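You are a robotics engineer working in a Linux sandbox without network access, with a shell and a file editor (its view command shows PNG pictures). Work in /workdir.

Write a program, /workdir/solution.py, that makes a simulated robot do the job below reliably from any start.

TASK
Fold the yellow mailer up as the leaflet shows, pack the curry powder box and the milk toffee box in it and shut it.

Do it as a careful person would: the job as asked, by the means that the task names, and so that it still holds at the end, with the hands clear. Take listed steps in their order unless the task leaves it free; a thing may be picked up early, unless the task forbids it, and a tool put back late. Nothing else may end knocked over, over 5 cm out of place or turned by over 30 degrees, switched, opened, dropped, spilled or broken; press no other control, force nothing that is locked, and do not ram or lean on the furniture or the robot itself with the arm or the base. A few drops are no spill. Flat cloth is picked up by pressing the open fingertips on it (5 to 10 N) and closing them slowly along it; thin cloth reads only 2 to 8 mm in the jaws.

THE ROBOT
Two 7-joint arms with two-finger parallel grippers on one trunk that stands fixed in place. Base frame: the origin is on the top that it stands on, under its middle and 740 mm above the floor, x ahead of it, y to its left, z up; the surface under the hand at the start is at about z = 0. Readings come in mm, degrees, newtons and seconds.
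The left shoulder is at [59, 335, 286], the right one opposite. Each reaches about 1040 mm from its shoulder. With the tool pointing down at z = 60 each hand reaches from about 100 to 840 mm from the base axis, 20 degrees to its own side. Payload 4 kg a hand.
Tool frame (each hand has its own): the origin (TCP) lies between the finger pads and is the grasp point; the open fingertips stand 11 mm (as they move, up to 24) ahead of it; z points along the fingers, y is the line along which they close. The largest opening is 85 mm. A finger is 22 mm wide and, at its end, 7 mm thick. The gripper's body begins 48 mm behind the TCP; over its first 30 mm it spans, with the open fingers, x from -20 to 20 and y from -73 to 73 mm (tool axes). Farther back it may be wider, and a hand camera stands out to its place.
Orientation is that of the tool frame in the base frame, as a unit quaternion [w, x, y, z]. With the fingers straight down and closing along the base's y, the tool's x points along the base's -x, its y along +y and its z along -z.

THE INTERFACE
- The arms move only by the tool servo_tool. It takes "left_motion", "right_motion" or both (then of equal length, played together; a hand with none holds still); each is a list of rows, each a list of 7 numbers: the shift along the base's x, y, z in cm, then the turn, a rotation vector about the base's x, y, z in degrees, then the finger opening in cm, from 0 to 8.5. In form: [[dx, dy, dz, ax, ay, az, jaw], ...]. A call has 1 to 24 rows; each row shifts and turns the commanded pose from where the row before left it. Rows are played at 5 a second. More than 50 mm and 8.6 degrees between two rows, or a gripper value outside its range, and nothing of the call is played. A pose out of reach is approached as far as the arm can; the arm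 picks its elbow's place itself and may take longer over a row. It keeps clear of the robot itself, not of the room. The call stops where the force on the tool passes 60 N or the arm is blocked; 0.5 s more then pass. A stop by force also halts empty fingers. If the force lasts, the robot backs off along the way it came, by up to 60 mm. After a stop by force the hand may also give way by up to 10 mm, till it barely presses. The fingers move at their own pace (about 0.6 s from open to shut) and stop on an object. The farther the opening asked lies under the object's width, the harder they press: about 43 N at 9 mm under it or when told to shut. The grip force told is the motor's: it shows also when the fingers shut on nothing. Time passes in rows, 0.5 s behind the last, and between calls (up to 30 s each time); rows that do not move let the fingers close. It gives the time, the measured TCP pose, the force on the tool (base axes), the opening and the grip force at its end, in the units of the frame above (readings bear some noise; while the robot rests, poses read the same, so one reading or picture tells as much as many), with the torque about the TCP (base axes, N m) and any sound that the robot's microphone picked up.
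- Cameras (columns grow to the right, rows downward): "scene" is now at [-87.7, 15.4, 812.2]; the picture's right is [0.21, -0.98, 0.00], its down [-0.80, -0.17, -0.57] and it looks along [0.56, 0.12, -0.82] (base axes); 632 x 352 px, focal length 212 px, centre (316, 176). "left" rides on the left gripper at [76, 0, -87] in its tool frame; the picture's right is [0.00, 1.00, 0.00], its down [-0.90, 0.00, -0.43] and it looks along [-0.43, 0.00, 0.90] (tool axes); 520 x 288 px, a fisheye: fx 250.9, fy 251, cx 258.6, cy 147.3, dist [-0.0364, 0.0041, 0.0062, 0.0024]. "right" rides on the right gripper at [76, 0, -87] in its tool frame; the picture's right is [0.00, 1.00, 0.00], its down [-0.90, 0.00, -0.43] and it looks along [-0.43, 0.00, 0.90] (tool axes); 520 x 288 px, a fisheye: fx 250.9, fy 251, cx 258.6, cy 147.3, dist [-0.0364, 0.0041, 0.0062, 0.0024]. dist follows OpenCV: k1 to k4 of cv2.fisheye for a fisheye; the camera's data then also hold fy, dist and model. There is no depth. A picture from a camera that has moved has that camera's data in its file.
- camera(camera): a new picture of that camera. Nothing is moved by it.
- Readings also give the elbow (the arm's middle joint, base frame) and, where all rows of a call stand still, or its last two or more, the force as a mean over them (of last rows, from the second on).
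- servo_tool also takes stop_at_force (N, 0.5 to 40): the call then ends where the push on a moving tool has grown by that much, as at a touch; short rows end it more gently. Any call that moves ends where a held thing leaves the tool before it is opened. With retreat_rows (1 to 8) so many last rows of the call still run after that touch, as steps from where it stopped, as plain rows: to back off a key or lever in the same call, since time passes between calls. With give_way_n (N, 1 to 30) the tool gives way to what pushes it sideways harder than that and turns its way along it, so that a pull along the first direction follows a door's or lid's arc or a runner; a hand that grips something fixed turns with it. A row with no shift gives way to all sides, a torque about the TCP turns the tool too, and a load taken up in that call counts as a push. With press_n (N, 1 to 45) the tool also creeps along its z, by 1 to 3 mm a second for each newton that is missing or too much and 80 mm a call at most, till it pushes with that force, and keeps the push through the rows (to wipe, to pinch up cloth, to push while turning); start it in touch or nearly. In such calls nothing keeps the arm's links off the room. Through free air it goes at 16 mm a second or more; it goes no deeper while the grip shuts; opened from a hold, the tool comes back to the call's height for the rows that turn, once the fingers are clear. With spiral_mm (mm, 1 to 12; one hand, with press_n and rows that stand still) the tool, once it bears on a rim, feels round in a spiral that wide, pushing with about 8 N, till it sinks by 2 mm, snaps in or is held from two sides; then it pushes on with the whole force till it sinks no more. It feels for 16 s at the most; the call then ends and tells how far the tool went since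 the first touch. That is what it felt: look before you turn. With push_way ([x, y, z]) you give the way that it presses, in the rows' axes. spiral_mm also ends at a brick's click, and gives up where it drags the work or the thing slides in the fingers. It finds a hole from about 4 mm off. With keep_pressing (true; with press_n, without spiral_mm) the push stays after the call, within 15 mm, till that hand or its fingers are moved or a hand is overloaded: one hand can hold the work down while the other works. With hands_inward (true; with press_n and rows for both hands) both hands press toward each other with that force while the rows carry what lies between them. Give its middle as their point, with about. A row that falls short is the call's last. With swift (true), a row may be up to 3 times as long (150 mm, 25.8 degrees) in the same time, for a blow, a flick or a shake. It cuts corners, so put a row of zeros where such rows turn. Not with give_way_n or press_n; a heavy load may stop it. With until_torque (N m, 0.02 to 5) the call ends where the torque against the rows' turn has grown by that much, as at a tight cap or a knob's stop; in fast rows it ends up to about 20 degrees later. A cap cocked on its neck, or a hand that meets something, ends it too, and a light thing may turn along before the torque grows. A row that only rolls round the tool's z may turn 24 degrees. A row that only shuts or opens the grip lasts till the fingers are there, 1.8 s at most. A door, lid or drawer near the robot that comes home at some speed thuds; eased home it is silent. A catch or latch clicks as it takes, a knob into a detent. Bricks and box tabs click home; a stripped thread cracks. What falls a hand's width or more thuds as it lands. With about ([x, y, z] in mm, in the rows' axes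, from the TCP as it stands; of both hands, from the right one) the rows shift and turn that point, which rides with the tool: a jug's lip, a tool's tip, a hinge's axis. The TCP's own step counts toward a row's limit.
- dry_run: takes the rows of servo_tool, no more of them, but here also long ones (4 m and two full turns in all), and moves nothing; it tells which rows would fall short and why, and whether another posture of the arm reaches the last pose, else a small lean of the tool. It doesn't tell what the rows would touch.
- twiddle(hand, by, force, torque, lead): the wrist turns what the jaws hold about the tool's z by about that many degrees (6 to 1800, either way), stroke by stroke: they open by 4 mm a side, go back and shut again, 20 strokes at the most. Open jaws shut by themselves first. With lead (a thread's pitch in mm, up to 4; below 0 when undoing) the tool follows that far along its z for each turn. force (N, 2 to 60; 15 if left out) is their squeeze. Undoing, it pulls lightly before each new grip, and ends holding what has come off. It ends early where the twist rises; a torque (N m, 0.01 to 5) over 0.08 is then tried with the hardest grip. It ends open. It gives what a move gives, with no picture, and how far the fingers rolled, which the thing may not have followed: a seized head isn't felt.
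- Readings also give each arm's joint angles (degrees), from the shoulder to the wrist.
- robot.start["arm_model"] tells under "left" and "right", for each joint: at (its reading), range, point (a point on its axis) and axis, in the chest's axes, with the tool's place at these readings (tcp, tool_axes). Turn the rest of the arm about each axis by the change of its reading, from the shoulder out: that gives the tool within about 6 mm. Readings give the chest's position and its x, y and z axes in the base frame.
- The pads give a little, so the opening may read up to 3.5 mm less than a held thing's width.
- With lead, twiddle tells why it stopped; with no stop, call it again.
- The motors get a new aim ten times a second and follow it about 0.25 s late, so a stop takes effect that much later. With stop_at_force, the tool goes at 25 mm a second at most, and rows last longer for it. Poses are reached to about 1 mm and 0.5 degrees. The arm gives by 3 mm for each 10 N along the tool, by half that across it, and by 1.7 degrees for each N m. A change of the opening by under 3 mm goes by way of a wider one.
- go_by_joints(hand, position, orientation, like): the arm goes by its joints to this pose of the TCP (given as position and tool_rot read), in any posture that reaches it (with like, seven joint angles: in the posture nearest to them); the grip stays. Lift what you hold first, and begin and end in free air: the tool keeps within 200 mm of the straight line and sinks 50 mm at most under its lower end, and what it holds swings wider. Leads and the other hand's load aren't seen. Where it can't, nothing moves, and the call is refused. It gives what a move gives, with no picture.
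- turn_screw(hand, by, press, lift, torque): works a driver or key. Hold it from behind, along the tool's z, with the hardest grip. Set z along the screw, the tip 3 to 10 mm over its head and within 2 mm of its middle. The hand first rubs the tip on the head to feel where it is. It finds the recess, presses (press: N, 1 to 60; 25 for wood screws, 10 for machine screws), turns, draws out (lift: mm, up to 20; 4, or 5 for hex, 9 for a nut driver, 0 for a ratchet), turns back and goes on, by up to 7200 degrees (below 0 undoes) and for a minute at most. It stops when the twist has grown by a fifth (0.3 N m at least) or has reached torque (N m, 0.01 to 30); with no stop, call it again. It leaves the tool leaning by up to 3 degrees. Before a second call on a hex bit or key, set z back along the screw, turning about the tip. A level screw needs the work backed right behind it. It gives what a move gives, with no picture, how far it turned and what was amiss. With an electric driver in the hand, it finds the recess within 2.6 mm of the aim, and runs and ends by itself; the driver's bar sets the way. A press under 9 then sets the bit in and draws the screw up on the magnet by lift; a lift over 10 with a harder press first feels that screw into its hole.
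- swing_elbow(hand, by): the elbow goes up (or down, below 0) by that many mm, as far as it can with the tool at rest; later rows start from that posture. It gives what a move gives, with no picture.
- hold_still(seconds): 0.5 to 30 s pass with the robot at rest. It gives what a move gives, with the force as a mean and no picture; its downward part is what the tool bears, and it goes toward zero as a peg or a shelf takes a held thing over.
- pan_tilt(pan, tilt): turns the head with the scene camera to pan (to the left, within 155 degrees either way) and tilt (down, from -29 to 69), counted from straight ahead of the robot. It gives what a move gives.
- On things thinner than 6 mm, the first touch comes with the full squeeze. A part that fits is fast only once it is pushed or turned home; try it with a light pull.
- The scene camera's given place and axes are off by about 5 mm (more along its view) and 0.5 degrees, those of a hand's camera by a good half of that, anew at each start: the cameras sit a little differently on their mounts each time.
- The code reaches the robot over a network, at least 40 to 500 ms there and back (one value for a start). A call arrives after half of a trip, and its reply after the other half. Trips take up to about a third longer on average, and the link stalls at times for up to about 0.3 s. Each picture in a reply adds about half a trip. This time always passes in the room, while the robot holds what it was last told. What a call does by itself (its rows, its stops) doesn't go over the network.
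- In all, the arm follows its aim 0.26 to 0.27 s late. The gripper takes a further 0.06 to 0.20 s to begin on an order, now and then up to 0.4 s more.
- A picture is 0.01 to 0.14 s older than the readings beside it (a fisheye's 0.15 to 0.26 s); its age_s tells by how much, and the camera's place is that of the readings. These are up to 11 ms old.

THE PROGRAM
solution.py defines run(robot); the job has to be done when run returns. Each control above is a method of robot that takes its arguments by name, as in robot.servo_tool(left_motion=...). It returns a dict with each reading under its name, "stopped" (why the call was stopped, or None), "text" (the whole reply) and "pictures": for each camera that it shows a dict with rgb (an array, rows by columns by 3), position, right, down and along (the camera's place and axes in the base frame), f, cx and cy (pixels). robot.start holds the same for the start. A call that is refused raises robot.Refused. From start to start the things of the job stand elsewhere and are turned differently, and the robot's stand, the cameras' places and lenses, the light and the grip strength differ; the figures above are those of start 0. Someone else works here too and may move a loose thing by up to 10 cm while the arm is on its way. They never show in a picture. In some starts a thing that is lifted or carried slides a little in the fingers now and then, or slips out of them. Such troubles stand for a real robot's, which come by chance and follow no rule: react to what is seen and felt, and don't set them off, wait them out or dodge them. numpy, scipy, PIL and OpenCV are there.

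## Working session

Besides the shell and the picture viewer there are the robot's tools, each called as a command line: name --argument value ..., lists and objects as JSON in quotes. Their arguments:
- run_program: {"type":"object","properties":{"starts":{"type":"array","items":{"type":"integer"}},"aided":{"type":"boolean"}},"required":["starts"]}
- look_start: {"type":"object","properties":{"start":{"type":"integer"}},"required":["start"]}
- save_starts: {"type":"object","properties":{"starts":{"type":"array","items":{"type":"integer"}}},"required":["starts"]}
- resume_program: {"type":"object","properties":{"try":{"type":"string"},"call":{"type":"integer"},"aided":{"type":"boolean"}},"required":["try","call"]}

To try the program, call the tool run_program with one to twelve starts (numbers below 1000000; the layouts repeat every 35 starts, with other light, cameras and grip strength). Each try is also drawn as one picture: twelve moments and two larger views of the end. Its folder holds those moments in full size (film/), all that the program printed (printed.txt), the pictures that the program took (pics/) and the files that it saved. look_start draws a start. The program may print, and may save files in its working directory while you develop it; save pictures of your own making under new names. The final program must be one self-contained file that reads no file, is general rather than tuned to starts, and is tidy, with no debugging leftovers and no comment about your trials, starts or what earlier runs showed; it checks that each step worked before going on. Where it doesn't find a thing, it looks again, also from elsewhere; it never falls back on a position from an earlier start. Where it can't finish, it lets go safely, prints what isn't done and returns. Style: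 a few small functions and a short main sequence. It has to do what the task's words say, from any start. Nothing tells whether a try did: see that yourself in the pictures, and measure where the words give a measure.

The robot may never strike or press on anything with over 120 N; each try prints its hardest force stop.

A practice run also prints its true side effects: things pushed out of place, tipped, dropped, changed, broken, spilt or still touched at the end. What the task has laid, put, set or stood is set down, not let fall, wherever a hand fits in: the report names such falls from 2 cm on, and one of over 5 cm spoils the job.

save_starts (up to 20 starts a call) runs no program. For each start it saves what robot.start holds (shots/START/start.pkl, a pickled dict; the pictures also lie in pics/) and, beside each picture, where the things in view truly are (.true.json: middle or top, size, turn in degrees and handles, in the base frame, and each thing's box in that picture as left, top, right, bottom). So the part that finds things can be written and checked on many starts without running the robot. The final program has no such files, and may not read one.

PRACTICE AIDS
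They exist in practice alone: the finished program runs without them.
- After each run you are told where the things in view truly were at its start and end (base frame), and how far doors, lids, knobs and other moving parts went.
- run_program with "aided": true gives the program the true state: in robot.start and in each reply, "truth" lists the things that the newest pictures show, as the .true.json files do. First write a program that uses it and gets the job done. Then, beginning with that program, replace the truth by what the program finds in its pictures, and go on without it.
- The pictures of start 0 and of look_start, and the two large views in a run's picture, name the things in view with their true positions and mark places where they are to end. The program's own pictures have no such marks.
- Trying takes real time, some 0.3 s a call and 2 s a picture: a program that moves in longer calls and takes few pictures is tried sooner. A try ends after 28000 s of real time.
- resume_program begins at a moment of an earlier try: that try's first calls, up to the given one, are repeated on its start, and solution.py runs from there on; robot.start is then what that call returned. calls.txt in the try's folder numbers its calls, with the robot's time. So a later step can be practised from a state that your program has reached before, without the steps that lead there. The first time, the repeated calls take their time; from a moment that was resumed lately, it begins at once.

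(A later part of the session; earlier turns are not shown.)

```bash
cd /workdir; cat src/p4_hand.py src/p5_plan.py
```

```text
# ---------------------------------------------------------------- moving a hand

def room_slack(room, centres, berth, from_posts=4):
    """The room that an arm's balls have left to the things about and to the table."""
    free = np.minimum(lookup(room.from_things, centres) - berth, lookup(room.from_posts, centres) - from_posts) - RADII
    return np.minimum(free[..., :-1].min(-1), (centres[..., 2:, 2] - RADII[2:]).min(-1) + 5)


def clearance(room, hand, poses):
    """The balls of an arm in these base frame poses, the room left to its joints and to things, and its twist."""
    centres, slack, twist = arm_balls(hand, poses)
    for wrist in room.unreached[hand]:
        slack = np.minimum(slack, norm(centres[..., ON_HAND - 1, :] - wrist) - 30)
    return centres, np.minimum(slack, room_slack(room, centres, 4 + ELBOW_DRIFT)), twist


def find_route(hand, joints, ends, slacks, margin):
    """Four postures that lead from joints, at the first of two poses, to the other, and by how much that is too tight."""
    goal = posture(hand, ends[1:])[0]
    steps = np.sin(np.linspace(0, np.pi / 2, 16))[:, None] ** 2
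    jaws = np.repeat(ends[[0, 1, 1], 6], len(steps))[:, None]

    def judge(vias):
        knots = np.insert(vias, (0, 2), (joints, goal), axis=1)
        legs = np.diff(knots, axis=1)
        way = (knots[:, :3, None] + legs[:, :, None] * steps).reshape(len(vias), -1, 7)
        centres = balls_on(hand, *limbs(hand, way), jaws)
        tips, slack = centres[..., :2, :].mean(-2), slacks(centres)
        wanted = np.minimum(*[slack[:, :1, i, None] + norm(tips - tips[0, i]) / 4 for i in (0, -1)]).clip(max=margin)
        length = 6 * np.abs(legs).max(-1).sum(-1) + norm(np.diff(tips, axis=1)).sum(-1) / 2
        return knots, (np.maximum(0, wanted - slack) ** 2).sum((0, 2)), length, (wanted.clip(max=0) - slack).max((0, 2))

    lifted = np.repeat(ends[None], 7, 0)
    lifted[..., 2] = np.maximum(lifted[..., 2], vec(0, 45, 110, 170, 240, 310, 380)[:, None])
    lifted = posture(hand, lifted.reshape(-1, 7)).reshape(-1, 2, 7)
    lifted = (joints, goal) + wrap(lifted - (joints, goal))
    vias = np.concatenate([lifted + t * (lifted[:, ::-1] - lifted) for t in (0, 0.15, 0.33)])
    random = np.random.default_rng(margin)
    for spread in (1, 1, 0.7, 0.5, 0.3, 1, 0.6, 0.3, 0.2, 0):
        knots, tight, length, shortfall = judge(vias.clip(*JOINT_RANGE))
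        order = np.argsort(tight + length)[:6]
        if tight[order[0]] < 60:
            break
        noise = random.normal(size=(90, 2, 7)) * vec(14, 12, 0, 16, 10, 10, 25) * spread
        noise[..., 5] -= noise[..., 1] + noise[..., 3]
        vias = np.r_[knots[order, 1:3], np.tile(knots[order, 1:3], (15, 1, 1)) + noise]
    return knots[order[0]], shortfall[order[0]]


def rows_through(path, step, degrees):
    """Poses along the path no farther apart than this, each with the index of the pose that it leads to."""
    rows = []
    for index, (a, b) in enumerate(zip(path, path[1:])):
        d = b - a
        shift = norm(d[:3]) + abs(tip_ahead(b[6]) - tip_ahead(a[6]))
        count = int(max(shift / step, (norm(d[3:5]) + abs(d[5])) / degrees)) + 1
        rows += [(a + d * i / count, b[6], index) for i in range(1, count + 1)]
    return rows


class Hand:
    """One arm. Poses and forces go in and out in the mailer's frame."""

    def __init__(self, job, name):
        self.job, self.name = job, name
        self.jaw = min(85, self.read('opening'))
        self.aim = self.measured()
        self.busy = False  # it holds the mailer
        self.pin_force = 0  # and presses it down so hard
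        self.loaded = False  # it carries a good

    @property
    def other(self):
        return self.job.hands[OTHER[self.name]]

    def read(self, what):
        return np.array(self.job.reading[f'{self.name}_{what}'], float)

    def measured(self):
        w, *axis = self.read('tool_rot')
        return pose_of(self.read('position'), Rotation.from_quat([*axis, w]).as_matrix(), self.jaw)

    def pose(self):
        return placed(inverse(self.job.place), self.measured())

    def force(self):
        return placed((0, 0, -self.job.place[2]), self.read('ft_force'))

    def balls(self):
        tcp, R = tcp_of(self.measured())
        wrist = tcp - WRIST_TO_TCP * R[:, 2]
        return np.c_[balls_on(self.name, self.read('elbow'), wrist, R.T, self.read('opening')), RADII]

    def target(self):
        """The pose that the hand was last told; a free hand is simply taken to be there."""
        if norm(self.force()) < 2.5:
            self.aim = self.measured()
        return placed(inverse(self.job.place), self.aim)

    def move(self, *poses, step=40, **options):
        """Go through the poses in rows of at most step. Tells whether a touch that was asked for ended the move."""
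        path = placed(self.job.place, np.array([self.target(), *poses]))
        path[1:, 5] += 360 * np.round((path[0, 5] - path[1, 5]) / 360)
        rows = rows_through(path, step, 8)
        while rows:
            self.job.reading = reading = self.job.robot.servo_tool(**self.motion(rows[:24]), **options)
            stopped = reading['stopped'] or ''
            short = re.search(r'row (\d+): ([^;]*); short by ([\d.]+) mm and ([\d.]+)', reading['text'])
            last = short or re.search(r'row (\d+)', stopped)
            done = int(last[1]) if last else 24
            (reached, self.jaw, _), rows = rows[:done][-1], rows[done:]
            self.aim = self.measured() if stopped or short or options else reached
            if short and max(float(short[3]), float(short[4])) > 5:
                raise self.give_up(reached, short[2])
            if f'({self.other.name} hand)' in stopped and self.other.pin_force and rows:
                self.other.pin(self.other.pin_force)
            elif stopped and 'left the tool' not in stopped:
                if 'stop_at_force' in options:
                    return True
                raise Trouble(f'the {self.name} arm was {stopped}')
            if rows and (stopped or short or options):
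                rest = path[rows[0][2] + 1:]
                rest[:, 5] += 360 * np.round((self.aim[5] - rows[0][0][5]) / 360)
                path = np.r_[[self.aim], rest]
                rows = rows_through(path, step, 8)
        return False

    def give_up(self, pose, why):
        """Note a base frame pose that the arm can't get to, so that later plans avoid it."""
        self.job.room.unreached[self.name].append(arm_balls(self.name, pose)[0][ON_HAND - 1])
        return Trouble(f'the {self.name} hand fell short: {why}')

    def motion(self, rows):
        frames = [tcp_of(pose) for pose in (self.aim, *(row[0] for row in rows))]
        return {f'{self.name}_motion': [
            np.r_[(q - p) / 10, Rotation.from_matrix(S @ R.T).as_rotvec(degrees=True), row[1] / 10].tolist()
            for (p, R), (q, S), row in zip(frames, frames[1:], rows)]}

    def shift(self, by, **options):
        return self.move(self.target() + np.r_[by, 0, 0, 0, 0], **options)

    def grip(self, jaw, rows=3, **options):
        """Change the opening with the hand standing still."""
        tcp, R = tcp_of(self.target())
        self.move(*[pose_of(tcp, R, jaw)] * rows, **options)

    def check_grip(self, what):
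        if self.read('opening') < 2:
            raise Trouble(f'the fingers missed {what}')

    def touch(self, depth, force=3):
        return self.shift(-depth * Z, step=5, stop_at_force=force)

    def press(self, force, jaw=None, rows=5, **options):
        self.grip(self.jaw if jaw is None else jaw, rows, press_n=force, push_way=DOWN, **options)

    def pin(self, force):
        """Press down and stay so while the other hand works."""
        self.press(force, keep_pressing=True)
        self.busy, self.pin_force = True, force

    def travel(self, goal):
        if not self.other.busy:
            self.other.park()
        self.go(placed(self.job.place, goal))

    def go(self, goal):
        """Go to a base frame pose through free air, round the card, the other arm and the things in the room."""
        for margin, ceiling in ((20, 150), (25, 330), (35, 330), (22, None), (50, None), (65, None)):
            postures, shortfall = find_route(self.name, self.read('joint angles'), np.array([self.measured(), goal]),
                                             self.route_slacks(ceiling), margin)
            try:
                if shortfall < 8:
                    return self.follow(postures, goal)
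            except self.job.robot.Refused:
                continue
        raise self.give_up(goal, 'there is no free way')

    def route_slacks(self, ceiling):
        """What tells the room left on a route. With a ceiling, a good is carried under it and over bare table."""
        room, folds, other = self.job.room, self.job.folds, self.other.balls()
        swayed = [card_balls({**folds, 'back': folds['back'] + sway}, LID) for sway in (-7, 7) if folds['back'] > 20]
        card = cKDTree(placed(self.job.place, np.concatenate([card_balls(folds), *swayed])[:, :3]))
        radii = np.r_[RADII[:2] + 35 * self.loaded, RADII[2:]]

        def slacks(centres):
            tips = centres[..., :2, :].mean(-2)
            from_card = card.query(centres[..., :ON_HAND, :], distance_upper_bound=130)[0] - radii[:ON_HAND]
            kinds = [room_slack(room, centres, 25, 10), tips[..., 2] - 35, from_card.min(-1).clip(max=99),
                     gap(centres[..., :-1, :], radii[:-1], other) - ARM_MARGIN]
            if self.loaded:
                kinds += [lookup(field, tips) - 55 for field in (room.from_things, room.from_posts)]
            if self.loaded and ceiling:
                kinds += [lookup(room.inside, tips) - 40, lookup(room.from_footprints, tips) - 30, ceiling - tips[..., 2]]
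            return np.array(kinds)
        return slacks

    def follow(self, postures, goal):
        """Go through the postures in short swings. The fingers open or shut after the first leg."""
        for leg, (start, end) in enumerate(zip(postures, postures[1:])):
            if leg == 1 and abs(goal[6] - self.jaw) > 1:
                self.grip(goal[6], 1)
            count = int(np.ceil((np.abs(end - start) / (70, 30, 70, 50, 70, 70, 400)).max() - 0.03))
            for joints in np.linspace(start, end, count + 1)[1:None if leg < 2 else -1]:
                _, wrist, axes = limbs(self.name, joints)
                self.swing(wrist + WRIST_TO_TCP * axes[2], axes.T, joints)
        self.swing(*tcp_of(goal), postures[-1])

    def swing(self, tcp, R, joints):
        self.job.reading = self.job.robot.go_by_joints(
            hand=self.name, position=tcp.tolist(), orientation=np.roll(Rotation.from_matrix(R).as_quat(), 1).tolist(),
            like=joints.tolist())
        self.aim = self.measured()
        if self.job.reading['stopped']:
            raise Trouble(f"the {self.name} arm was {self.job.reading['stopped']}")

    def park(self):
        """Go home; where the other hand is in the way, that goes first."""
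        if norm(self.measured()[:3] - home(self.name)[:3]) > 20:
            try:
                self.go(home(self.name))
            except Trouble:
                self.other.go(home(self.other.name))
                self.go(home(self.name))

    def let_go(self):
        """Open the fingers if they hold something, and lift them clear."""
        if self.read('opening') > self.jaw + 1.5 or 2 < self.jaw < 22:
            self.grip(min(85, self.read('opening') + 24))
        if self.busy or self.pose()[2] < 70:
            try:
                self.shift(6 * Z)
                self.shift(max(20, 85 - self.pose()[2]) * Z)
            except Trouble:
                above = self.measured() + 60 * UP
                self.swing(*tcp_of(above), self.read('joint angles').clip(*JOINT_RANGE))
        self.busy, self.pin_force, self.loaded = False, 0, False


# ---------------------------------------------------------------- where to work

PARKED = {hand: np.c_[arm_balls(hand, home(hand))[0], RADII] for hand in HANDS}
ARM_MARGIN = 22  # the robot keeps its arms this far apart
BASE_CORNERS = vec((80, 45, 0), (-80, 45, 0), (80, -45, 0), (-80, -45, 0))
GRID_STEP = vec(20, 20, 15)
GRID = vec(-40, -540, 0) + GRID_STEP * np.moveaxis(np.indices((36, 56, 24)), 0, -1)
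NEIGHBOURS = [n for n in itertools.product((-1, 0, 1), repeat=3) if any(n)]
TOO_TIGHT, MOVE_COST = 3000, 120

Station = namedtuple('Station', 'cost place part worker')
Scene = namedtuple('Scene', 'hold strokes')


def shortage(slack):
    return 2 * np.maximum(0, 15 - slack) ** 2


def mirrored(poses, s):
    """Poses laid out for side +1, for side s."""
    return np.array(poses, float) * (s, 1, 1, s, 1, s, 1) + (0, 0, 0, 0, 0, 90 * (1 - s), 0)


class Stroke:
    """The ways, each a row of poses and with its cost, in which a hand can do the same thing."""

    def __init__(self, ways, cost, avoid=None, presses=False):
        self.ways, self.presses = ways, presses
        self.keys = ways[:, np.unique(np.linspace(0, ways.shape[1] - 1, 6).round().astype(int))]
        self.cost = np.array(cost, float)
        if avoid is not None:
            hand = arm_balls('left', self.keys)[0][..., 2:ON_HAND, :]
            slack = np.array([gap(balls, SNUG_RADII, avoid) for balls in hand]).min(-1)
            self.cost += shortage(slack) / 2 + 20 * np.maximum(0, 5 - slack) ** 2

    def own_cost(self, room, hand, place):
        centres, slack, twist = clearance(room, hand, placed(place, self.keys))
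        twist = np.unwrap(twist, period=360)
        if self.presses:
            slack = np.minimum(slack, lookup(room.inside, centres[..., :2, :]).min(-1) - 20)
        slack = np.minimum(slack, 2 * (165 - np.abs(twist)))
        return self.cost + (shortage(slack) + np.maximum(0, np.abs(twist) - 125) ** 2 / 4).max(-1), centres

    def best(self, room, hand, place, others):
        """The way that keeps clear best: its cost, its cost without the other arm, its poses, the arm's balls."""
        own, centres = self.own_cost(room, hand, place)
        few = np.argsort(own)[:50]
        cost = own[few] + shortage(gap(centres[few], RADII, others) - ARM_MARGIN).max(-1)
        i = few[cost.argmin()]
        return cost.min(), own[i], self.ways[i], np.concatenate([np.c_[c, RADII] for c in centres[i]])

    def reach_cost(self, hand, places):
        """A quick lower bound of the cost at many places."""
        wrists = self.keys[..., :3] - (WRIST_TO_TCP + tip_ahead(self.keys[..., 6:])) * tool_axes(self.keys)[2]
        wrists, few = np.unique(wrists.round(), axis=0, return_index=True)
        shoulder = np.c_[spun(SHOULDER[hand][:2] - places[:, :2], -places[:, 2]), np.full(len(places), 286)]
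        reach = np.sqrt(dot(wrists, wrists)[..., None] + dot(shoulder, shoulder) - 2 * wrists @ shoulder.T)
        return shortage(np.minimum(reach - 252, 722 - reach)).max(1).min(0)


def stroke(s, poses, turns=(0,), give=(0, 0), **options):
    """A stroke for side s, whose camera may be turned by turns and whose lean may differ by up to give."""
    steps = [np.arange(-g, g + 1, 10 if g > 15 else 5) for g in give]
    changes = np.array([(0, 0, 0, x, y, t, 0) for t in turns for x in steps[0] for y in steps[1]], float)
    size = norm(changes[:, 3:5] / (np.array(give) + 1))
    return Stroke(mirrored(poses + changes[size <= 1, None], s), 150 * size[size <= 1] ** 2, **options)


def arrange(room, scenes, worker, place, limit=np.inf):
    """The cost of doing these scenes at a place, and the poses chosen for their holds and strokes."""
    total, ways = 0, []
    for hold, strokes in scenes:
        others = PARKED[OTHER[worker]]
        chosen = [s.best(room, worker, place, others) for s in strokes]
        if hold and total + sum(c[1] for c in chosen) < limit:
            busy = np.concatenate([c[3] for c in chosen]) if chosen else PARKED[worker]
            _, cost, way, others = hold.best(room, OTHER[worker], place, busy)
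            total, ways = total + cost, ways + [way]
            if total < limit:
                chosen = [s.best(room, worker, place, others) for s in strokes]
        total, ways = total + sum(c[0] for c in chosen), ways + [c[2] for c in chosen]
        if total >= limit:
            break
    return total, ways


def card_slack(room, places, points):
    """How much room the card has at each of the places. Flat parts pass under the robot's posts."""
    slack = lookup(room.inside, placed(places[:, None], BASE_CORNERS)).min(-1)
    middle, (c, s) = places * (1, 1, 0), heading(places[:, 2]).T
    axes = np.array([np.c_[c, s, 0 * c], np.c_[-s, c, 0 * c], Z + 0 * middle])
    for point in points:
        for field in (room.from_things, room.from_posts) if point[2] > 6 else (room.from_footprints,):
            slack = np.minimum(slack, lookup(field, middle + np.tensordot(point, axes, 1)))
    return slack


def mover(folds, turning=False):
    """The hold by which the mailer is slid: a pinch of its front wall, or fingertips on the flat blank.

    Pressed on its large base the blank hardly turns; pressed on a small panel it does."""
    if folds['front'] > 50:
        return stroke(1, [at(0, -51.5, 30)], (0, 180), (20, 0))
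    holds = [at(0, 10, 3, camera=camera, jaw=70) for camera in ANY_WAY]
    holds += [at(185 * s, 0, 3, camera=camera, jaw=62) for s in SIDES for camera in (0, 180) if turning]
    return Stroke(np.array(holds)[:, None], [400 * turning * (hold[0] == 0) for hold in holds], presses=True)


def spread_costs(room, place, folds):
    """A grid of places, and what it costs to slide the mailer from place to each of them."""
    start = np.rint((place - GRID[0, 0, 0]) / GRID_STEP).astype(int) % GRID.shape[:3]
    places = GRID + place - GRID[tuple(start)]
    slack = np.full(GRID.shape[:3], -99.0)
    slack[1:-1, 1:-1] = card_slack(room, places[1:-1, 1:-1].reshape(-1, 3), card_rim(folds)).reshape(34, 54, 24)
    free = slack > min(0, slack[tuple(start)]) - 6
    holds = [mover(folds).ways[:, 0].mean(0) * (1, 1, 1, 0, 0, 0, 1) + at(0, 0, 0, camera=turned) for turned in (0, 180)]
    hand_slack = [clearance(room, hand, placed(places[free], hold))[1] for hand in HANDS for hold in holds]
    toll = np.full(slack.shape, np.inf)
    toll[free] = 1 + (shortage(slack[free] - 5) + shortage(np.max(hand_slack, 0))) / 100
    cost, old = np.full(slack.shape, np.inf), None
    cost[tuple(start)] = 0
    while not np.array_equal(cost, old):
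        old = cost
        for n in NEIGHBOURS:
            cost = np.minimum(cost, np.roll(cost, n, (0, 1, 2)) + toll * norm(n * vec(7, 7, 12)))
    return places, cost


def find_path(room, start, goal, folds):
    """The places through which to slide the mailer."""
    places, cost = spread_costs(room, goal, folds)
    off = norm(places[..., :2] - start[:2]) + 2 * np.abs(wrap(places[..., 2] - start[2]))
    nodes = [np.unravel_index(np.argmin(cost + 50 * off), cost.shape)]
    while cost[nodes[-1]] > 0:
        around = [tuple(np.add(nodes[-1], n) % cost.shape) for n in NEIGHBOURS]
        nodes.append(min(around, key=cost.__getitem__))
    path = np.array([start, *(places[node] for node in nodes[1:]), goal][:max(2, len(nodes))])
    path[:, 2] = np.degrees(np.unwrap(np.radians(path[:, 2])))
    return path


def find_station(room, place, folds, layouts, hands, failed_at):
    """The cheapest place to slide the mailer to, part to work on and hand to do it."""
    def dislike(places):
        return 200 * sum((norm(places[..., :2] - p[:2]) < 50) & (np.abs(wrap(places[..., 2] - p[2])) < 25) for p in failed_at)

    best = Station(TOO_TIGHT, None, None, None)
    for (part, (scenes, swept)), worker in itertools.product(layouts.items(), hands):
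        cost = dislike(place) + shortage(card_slack(room, place[None], swept)[0])
        cost += arrange(room, scenes, worker, place, best.cost)[0]
        if cost < best.cost:
            best = Station(cost, place, part, worker)
    covered = folds['back'] + folds['lid'] > 115  # the lid keeps a hand from taking the front wall
    if best.cost < MOVE_COST + 50 or covered and best.place is not None:
        return best
    if covered:
        raise Trouble('there is no room for the hands')
    places, travel = spread_costs(room, place, folds)
    places, travel = places[travel < np.inf], travel[travel < np.inf]
    travel += MOVE_COST + dislike(places)
    bounds = {}
    for part, (scenes, swept) in layouts.items():
        standing = travel + shortage(card_slack(room, places, swept))
        for worker in hands:
            jobs = [(s, worker) for scene in scenes for s in scene.strokes]
            jobs += [(scene.hold, OTHER[worker]) for scene in scenes if scene.hold]
            bounds[part, worker] = standing, standing + sum(s.reach_cost(hand, places) for s, hand in jobs)
    off = (places - place) / GRID_STEP
    wanted = (np.rint(off[:, :2]) % 2 == 0).all(-1)
    for _ in range(3):
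        queue = [(bound[i], standing[i], i, key) for key, (standing, bound) in bounds.items()
                 for i in np.flatnonzero(wanted & (bound < best.cost))]
        for bound, standing, i, (part, worker) in sorted(queue, key=lambda item: item[0]):
            if bound < best.cost:
                cost = standing + arrange(room, layouts[part][0], worker, places[i], best.cost - standing)[0]
                if cost < best.cost:
                    best = Station(cost, places[i], part, worker)
        if best.place is None:
            raise Trouble('there is no place on the table with room for the hands')
        wanted = (norm(places[:, :2] - best.place[:2]) < 30) & (np.abs(wrap(places[:, 2] - best.place[2])) < 20)
        bounds = {(best.part, best.worker): bounds[best.part, best.worker]}
    return best
```

```bash
cd /workdir; cat src/p6_steps.py
```

```text
# ---------------------------------------------------------------- the folds
# Each step has a layout (its scenes, and the points that the card sweeps through) and a function that does it.


def swept(folds, *changes):
    return np.unique(np.concatenate([card_rim({**folds, **change}) for change in ({}, *changes)]).round(), axis=0)


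def with_jaw(pose, jaw):
    """The pose with another opening and the TCP where it is."""
    tcp, R = tcp_of(pose)
    return np.r_[tcp + tip_ahead(jaw) * R[:, 2], pose[3:6], jaw]


def behind_wall(angle, toward):
    """y and z of a fingertip that pushes the front (toward -1) or back wall to this angle."""
    y, z = spun(vec(48, -8), angle) if angle < 150 else spun(vec(52, -5), angle)
    return toward * (51.5 + y), HALF + z


def base_hold(s, folds, x, y=-8, *changes):
    standing = np.concatenate([card_balls({**folds, **change}) for change in ({}, *changes)])
    return stroke(s, [at(x, y, 3)], ANY_WAY, (30, 30), avoid=standing, presses=True)


def hold_down(hand, hold):
    """Pin the card to the table, then see where it has come to lie."""
    hand.travel(hold[0] + 14 * UP)
    if not hand.touch(30):
        raise Trouble('the card was not felt under the fingers')
    for force in (15, 30):
        hand.pin(force)
    if hand.job.look(hand.other) > 40:
        raise Trouble('the mailer has moved')


def pinch_front(hand, pose):
    """Take the front wall between the fingers; pose is where they are with the wall upright."""
    astride = with_jaw(pose, 50) + at(0, -40 * np.cos(np.radians(hand.job.folds['front'])), 0)
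    hand.travel(astride + 45 * UP)
    hand.move(astride, *[pose] * 3)
    hand.check_grip('the front wall')
    hand.busy, hand.job.folds['front'] = True, 88


def pry(hand, start, outward, force, radius, height):
    """Raise a flat flap on an arc: shut fingers push against its cut edge and lift it by friction."""
    hand.travel(start + 7 * UP)
    if hand.touch(11) or hand.force()[2] > 2:
        hand.shift(np.clip((hand.force()[2] - 4) / 4, -1.2, 2) * Z)
    else:
        hand.move(start)
    floor = hand.pose()[2]
    for _ in range(9):
        missing = force - hand.force() @ (outward - 0.4 * Z)
        if missing < force / 5:
            break
        hand.shift(-outward * np.clip(missing / 2.4, 0.7, 3.5))
    else:
        raise Trouble('the edge of the card was not felt')
    for i in range(24):
        risen = hand.pose()[2] - floor
        angle = np.arcsin(min(1, (risen + 3) / radius)) * (i > 0)
        out, up = np.cos(angle) * outward + np.sin(angle) * Z, np.cos(angle) * Z - np.sin(angle) * outward
        if risen > height or i > 1 and hand.force() @ out < 1:
            break
        hand.shift(6 * up - out * np.clip((force - hand.force() @ out) / 3, -2, 3) * (i > 0))
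    hand.shift(30 * outward + 7 * Z)
    if risen < 0.6 * height:
        raise Trouble('the edge of the card slipped off the fingers')


def front_layout(s, folds):
    edge = stroke(s, [at(25, -131, 1, camera=90), at(25, -90, 45, camera=90)], (0, 180))
    push = [at(25, -130, 6, 0, -20), at(25, -112, 8, 0, -20)]
    push += [at(25, *behind_wall(a, -1), 0, -20 if a < 60 else -10) for a in (35, 55, 80, 105, 125, 138, 148, 156, 164, 175)]
    wall = np.concatenate([card_balls({**folds, 'front': angle}, ['front']) for angle in (110, 130, 150)])
    hold = stroke(s, [at(-10, 22, 3, 0, 10)], ANY_WAY, (30, 30), avoid=wall, presses=True)
    return [Scene(hold, [edge, stroke(s, push, (0, 180), (30, 10))])], swept(folds, {'front': 90})


def fold_front(job, s, hand, hold, edge, push):
    hold_down(hand.other, hold)
    if job.folds['front'] < 20:
        pry(hand, edge[0], -Y, 16, 61.5, 40)
        job.folds['front'] = 29
    hand.travel(push[0])
    hand.move(*push[1:], *[push[-1]] * 20, step=10)
    hand.shift(vec(0, -30, 55))
    job.folds.update({'front': 86, ('front ear', 1): -35, ('front ear', -1): -35})


def lid_layout(s, folds):
    edge = stroke(s, [at(0, 284, 1, camera=90), at(0, 250, 90, camera=90)], (0, 180))
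    scoop = [at(0, y, z, 0, 25, jaw=50) for y, z in ((257, 16), (239, 16), (223, 38), (199, 75), (162, 113))]
    pull = stroke(s, scoop + [at(0, 172, 105, 0, 25), at(0, 55, 172, 0, 5)], (0, 180), (10, 0))
    states = [{'back': 15, 'lid': 36}, {'back': 45, 'lid': 20}, {'back': 82, 'lid': 12}]
    return [Scene(base_hold(s, folds, 55, 8, states[2]), [edge, pull])], swept(folds, *states)


def lift_lid(job, s, hand, hold, edge, pull):
    """Get the lid's far edge between the fingers and pull it up, keeping it taut so that the back wall follows."""
    hold_down(hand.other, hold)
    if job.folds['back'] + job.folds['lid'] < 6:
        pry(hand, edge[0], Y, 12, 140, 85)
        job.folds['lid'] = 8
    hand.travel(pull[0])
    hand.move(*pull[1:5], *[pull[5]] * 4, step=12)
    hand.check_grip('the lid')
    pose, hinge = pull[5].copy(), vec(51.5, HALF)
    radius, angle = norm(pose[1:3] - hinge), bearing(pose[1:3] - hinge)
    while angle < 88 and radius < 210:
        tension = -hand.force()[1:] @ heading(angle)
        radius += np.clip((10 - tension) / 3, -2, 4 if tension < 3 else 2)
        angle += 3 if tension < 6 else 6
        pose[1:3], pose[4] = hinge + radius * heading(angle), min(25, 98 - angle)
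        hand.move(pose, step=8)
    hand.grip(30)
    hand.shift(vec(0, 20, 45))
    job.folds.update(back=34, lid=16)


def back_layout(s, folds):
    states = [{'back': angle} for angle in (60, 85, 115, 135, 150)]
    push = [at(35, y, z, 0, 25) for y, z in ((250, 14), (140, 14), (115, 20))]
    push += [at(35, *behind_wall(a, 1), 0, 25 if a < 100 else 15) for a in (55, 70, 90, 110, 125, 135, 143, 149, 156, 166)]
    hold = base_hold(s, folds, 138, -30, *states)
    return [Scene(hold, [stroke(s, push, (0, 90, 180), (30, 10))])], swept(folds, *states)


def fold_back(job, s, hand, hold, push):
    hold_down(hand.other, hold)
    hand.travel(push[0])
    hand.move(push[1], step=25)
    hand.move(*push[2:], *[push[-1]] * 20, step=10)
    hand.move(push[6], push[3], push[3] + at(0, 60, 20))
    job.folds.update(back=77, lid=16)


def ear_layout(ear, folds):
    name, s = ear
    if name == 'front ear':
        path = [at(122, -108, 22, 0, -25), at(122, -62, 20, 0, -25), at(117, -41, 18, 0, -25), at(105, -26, 20, 0, -20),
                at(91, -23, 28, 0, -12), at(75, -27, 36), at(60, -37, 36)]
        push = stroke(s, np.array(path) + at(0, 0, 0, camera=270), give=(10, 0), avoid=card_balls(folds, LID))
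    else:
        behind = np.interp(folds['back'], (60, 85), (102, 84)) - min(0, folds[ear] + 10) * 0.7
        path = [at(x, behind, 25, 31, -6, 55) for x in (155, 130)]
        path += [at(124, 68, 25, 30, -16, 50), at(112, 42, 25, 20, -21, 25), at(92, 28, 25, 5, -22),
                 at(70, 32, 25, 0, -23), at(57, 48, 25, 0, -24)]
        push = stroke(s, np.array(path) + at(0, 0, 0, camera=270), give=(10, 5), avoid=card_balls(folds, LID) + (0, 0, 0, 3))
    return [Scene(base_hold(s, folds, -35), [push])], swept(folds, {'back': 55}, {'back': 90})


def fold_ear(job, ear, hand, hold, push):
    hold_down(hand.other, hold)
    hand.travel(push[0])
    hand.move(*push[1:], step=10)
    hand.shift(vec(0, 20 if ear[0] == 'front ear' else -15, 0))
    hand.shift(vec(10 * ear[1], 0, 55))
    job.folds[ear] = 80


def on_flap(outer, inner):
    """The pose of a pinch on the inner wall of side +1, with the walls' directions at these angles to the table."""
    x, z = (88.3, HALF) + 61.1 * heading(outer) + 6.6 * heading(0.38 * outer + 0.62 * inner) \
        + (28 - 0.6 * min(15, outer)) * heading(inner)
    return at(x, -5, z, 90 - inner, 0, 270)


def side_layout(s, folds):
    edge = stroke(s, [at(233, -25, 1), at(207, -25, 48)], (0, 180))
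    scoop = [at(x, -5, z, 25, 0, 270, 50) for x, z in ((212, 16), (186, 16), (167, 34))]
    lift = [on_flap(a, np.interp(a, (3, 45, 87), (65, 80, 100))) for a in (3, 15, 30, 45, 60, 72, 80, 87)]
    states = [{('outer', s): angle, ('inner', s): 25} for angle in (10, 45, 90)]
    return [Scene(base_hold(s, folds, -35), [edge, stroke(s, scoop + lift)])], swept(folds, *states)


def raise_side(job, s, hand, hold, edge, lift):
    hold_down(hand.other, hold)
    if job.folds['inner', s] < 9:
        pry(hand, edge[0], s * X, 8, 63, 46)
        job.folds['inner', s] = 13
    hand.travel(lift[0])
    hand.move(*lift[1:3], step=10)
    hand.grip(0, 4)
    hand.check_grip('the side flap')
    hand.move(*lift[3:], lift[-3], step=10)
    hand.grip(30)
    hand.shift(40 * Z)
    job.folds.update({('outer', s): 42, ('inner', s): 18})


def straddling(x, z, jaw, lean):
    """The pose astride side +1 that has the tip of the inner finger at x and z."""
    dx, dz = (jaw / 2 + 3.5) * heading(-lean)
    return at(x + dx, -3, z + dz, lean, -6, 270, jaw)


def locked(folds, s):
    return folds['outer', s] > 80 and folds['top', s] + folds['inner', s] > 165


def roll_layout(s, folds):
    outer = min(45, folds['outer', s])
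    x, _, z = on_panel({**folds, ('outer', 1): outer, ('top', 1): 0, ('inner', 1): 18}, ('inner', 1), 215, 0)
    under = [(x + 20, z - 24), (88.3, HALF) + 97 * heading(outer + 10), (135, 87)]
    over = [straddling(x, z, 55, min(25, z - 25)) for x, z in (*under, (108, 98), (72, 107), (58, 98), (51, 83))]
    if folds['top', s] + folds['inner', s] > 60:  # the inner wall has curled over, so the outer finger stands the wall up
        over = [straddling(x, z, 85, 25) for x, z in ((68, 135), (68, 82), (40, 82), (14, 82))]
    over += [straddling(*p) for p in ((50, 72, 50, 25), (52, 62, 42, 20), (53, 52, 38, 14), (56, 44, 35, 7), (62, 35, 29, 0))]
    lock = [at(80, 10, 33, 0, -20, 270, 32), *(at(x, 26, 28, 0, -37, 270, jaw) for x, jaw in ((80, 32), (83, 22), (85, 14)))]
    strokes = [stroke(s, over), stroke(s, lock)]
    points = swept(folds, {('outer', s): 90})
    if locked(folds, -s):
        return [Scene(base_hold(s, folds, -35), strokes)], points
    return [Scene(ear_grip(s, folds, 'back'), strokes), Scene(ear_grip(s, folds, 'front'), [])], points


def ear_grip(s, folds, wall):
    """The stroke that takes the far ear of the front or back wall by its end, and turns the wall upright with it."""
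    toward = 1 if wall == 'back' else -1
    poses = []
    for angle in np.linspace(folds[wall], 90, 4):
        y, z = spun(vec(2, 40), angle)
        poses.append(at(-85, toward * (51.5 + y), HALF + z, 0, -3, 270))
    astride = with_jaw(poses[0], 36) + at(-6, 0, 0)
    return stroke(s, [astride + 65 * UP, astride, *poses])


def stand_wall(hand, grip):
    hand.travel(grip[0])
    hand.move(grip[1], with_jaw(grip[2], 15) + (grip[1] - grip[2]) * at(0.3, 0, 0), *[grip[2]] * 4, step=15)
    hand.check_grip('the ear')
    hand.move(*grip[3:], step=4)


def brace(job, hand, back_grip, front_grip):
    """Get both walls upright, or their ears would stand too high, and hold the box down by the back wall's far ear."""
    if job.folds['front'] < 83:
        stand_wall(hand, front_grip)
        job.folds['front'] = 86
        job.let_go()
    stand_wall(hand, back_grip)
    hand.pin(18)
    job.folds['back'] = 88
    job.look(hand.other)
    if min(job.folds['front'], job.folds['back']) < 78:
        raise Trouble('the walls did not come upright')


def roll_side(job, s, hand, hold, over, lock, front_grip=None):
    """Roll the inner wall over the ears, then squeeze the double wall and press on it till the tab drops in."""
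    outer = job.folds['outer', s]
    if front_grip is None:
        hold_down(hand.other, hold)
    else:
        brace(job, hand.other, hold, front_grip)
    if job.folds['outer', s] < outer - 10:
        raise Trouble('the side wall has sunk back')
    hand.travel(over[0])
    hand.move(*over[1:3], step=15)
    job.folds.update({('outer', s): 51, ('top', s): 30, ('inner', s): 75})
    if hand.move(*over[3:], step=8, stop_at_force=25):
        raise Trouble('the inner wall jammed')
    hand.move(*lock)
    hand.grip(4)
    hand.grip(12)
    hand.touch(20, 8)
    for turn_number, jaw in enumerate((12, 3, 11, 3, 11, 7, 13, 3, 8, 14, 3, 11)):
        hand.press(25 + turn_number, jaw, 6)
        if 'click' in job.reading['text']:
            break
    hand.shift(5 * Z)
    hand.grip(24)
    hand.shift(vec(0, -40, 70))
    job.folds.update({('outer', s): 90, ('top', s): 82, ('inner', s): 97, ('front ear', s): 90, ('back ear', s): 90})


def on_panel(folds, name, x, y, z=0):
    """Where a point of the flat blank is with these folds."""
    R, shift = panel_frames(folds)[name]
    return R @ vec(x, y, z) + shift


def front_hold(s, folds):
    return stroke(s, [at(-45, -51.5, 40, -15)], (0, 180), (20, 0), avoid=card_balls(folds, LID))


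def wing_layout(s, folds):
    path = [at(*on_panel({**folds, ('wing', 1): angle}, ('wing', 1), 110, 140, -12), *20 * heading(90 - angle),
               np.clip(90 - angle, -75, 30)) for angle in (-20, 10, 35, 60, 85, 110, 135, 155, 168)]
    push = stroke(s, path, (-30, 0, 30), (10, 5), avoid=card_balls(folds, LID[:2]))
    return [Scene(front_hold(s, folds), [push])], swept(folds)


def bend_wing(job, s, hand, hold, push):
    pinch_front(hand.other, hold[0])
    job.look(hand)
    hand.travel(push[0])
    hand.move(*push[1:], step=10)
    hand.grip(0, 15)
    hand.move(*push[-2:2:-1], step=10)
    hand.shift(vec(15 * s, 0, 80))
    job.folds['wing', s] = 88


def tuck_layout(s, folds):
    def pinch(lid, tuck, grip):
        state = {**folds, 'lid': lid, 'tuck': tuck}
        R = panel_frames(state)['tuck'][0] @ turn(90 * X) @ grip
        return pose_of(on_panel(state, 'tuck', 0, 237) - tip_ahead(0) * R[:, 2], R, 0)

    rest, swung = folds['lid'], 60 - folds['back']
    states = [*np.linspace((rest, folds['tuck']), (swung, 95), 7), (swung + 15, 75), (rest - 5, 55)]
    grips = [(aside, camera) for aside in (-30, -15, 0, 15, 30) for camera in (0, 180)]
    ways = np.array([[pinch(*state, turn(aside * Y) @ turn(camera * Z)) for state in states] for aside, camera in grips])
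    ways[..., 5] = np.unwrap(ways[..., 5], period=360)
    bend = Stroke(ways, [aside ** 2 / 10 for aside, _ in grips])
    return [Scene(front_hold(s, folds), [bend])], swept(folds, {'lid': swung})


def bend_tuck(job, s, hand, hold, bend):
    pinch_front(hand.other, hold[0])
    job.look(hand)
    hand.travel(with_jaw(backed(bend[0], 45), 40))
    hand.move(with_jaw(bend[0], 40), *[bend[0]] * 4)
    hand.check_grip('the tuck flap')
    hand.move(*bend[1:], step=10)
    hand.grip(30)
    hand.move(backed(hand.target(), 50))
    job.folds.update(tuck=53, lid=job.folds['lid'] - 10)


def backed(pose, by):
    """The pose drawn back along the fingers."""
    return pose - np.r_[by * tool_axes(pose)[2], 0, 0, 0, 0]


def over_ridge(back, rise, tuck, on_lid, on_tuck, loose=0):
    """The pose with one fingertip on the lid and one on the tuck flap, so far from their crease."""
    state = dict.fromkeys(CREASES, 0.0) | {'back': back, 'lid': 180 - rise - back, 'tuck': tuck}
    rear, front = on_panel(state, 'lid', 0, 212 - on_lid, -HALF - loose), on_panel(state, 'tuck', 0, 212 + on_tuck, -HALF)
    return at(*(rear + front) / 2, 0, -bearing((rear - front)[1:]), 0, norm(rear - front))


# While the lid comes down: its rise, the tuck flap's fold, and how far from their crease the fingers are on each.
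SHUTTING = vec((7, 95, 58, 8), (14, 103, 58, 20), (20, 110, 57, 30), (26, 116, 55, 36), (32, 119, 52, 38), (39, 119, 46, 38),
               (50, 113, 36, 39), (65, 97, 24, 40), (78, 80, 14, 42))


def shut_layout(s, folds):
    rise = 180 - folds['back'] - folds['lid']
    tuck, on_lid, on_tuck = (np.interp(rise, SHUTTING[:, 0], column) for column in SHUTTING.T[1:])
    path = [over_ridge(folds['back'], rise, min(tuck, folds['tuck'] + 10), min(on_lid, 30), on_tuck, 8),
            over_ridge(folds['back'], rise, tuck, on_lid, on_tuck)]
    path += [over_ridge(90, *key) for key in SHUTTING[::-1] if key[0] < rise - 3]
    close = stroke(s, [backed(path[0], 45)] + path, (0, 180), (10, 0))
    stop = stroke(s, [at(0, 66, 14, 0, 30)], ANY_WAY, (40, 20), avoid=card_balls(folds))
    return [Scene(stop, [close, press_stroke(s, 65)])], swept(folds)


def shut_lid(job, s, hand, stop, close, press):
    """With one hand behind the box, bring the lid down with one finger while the other keeps the tuck flap folded."""
    hand.other.travel(stop[0] + at(0, 20, 10))
    hand.other.move(stop[0] - at(0, 3, 0), step=5)
    hand.other.busy = True
    job.look(hand)
    hand.travel(close[0])
    job.folds.update(back=90, lid=90, tuck=88)
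    if hand.move(*close[1:], step=8, stop_at_force=15):
        raise Trouble('the lid jammed')
    hand.touch(10, 10)
    hand.grip(hand.jaw, 24)
    hand.shift(30 * Z)
    press_lid(job, s, hand, press)


def press_stroke(s, height):
    return stroke(s, [at(0, -25, z) for z in (height + 20, 55)], ANY_WAY, (20, 20))


def press_layout(s, folds):
    return [Scene(None, [press_stroke(s, on_panel(folds, 'lid', 0, 190)[2])])], swept(folds)


def press_lid(job, s, hand, press):
    hand.travel(press[0])
    hand.touch(press[0, 2] - press[1, 2], 12)
    hand.grip(0, 24)
    hand.shift(30 * Z)
    job.folds.update(back=90, lid=90)
```

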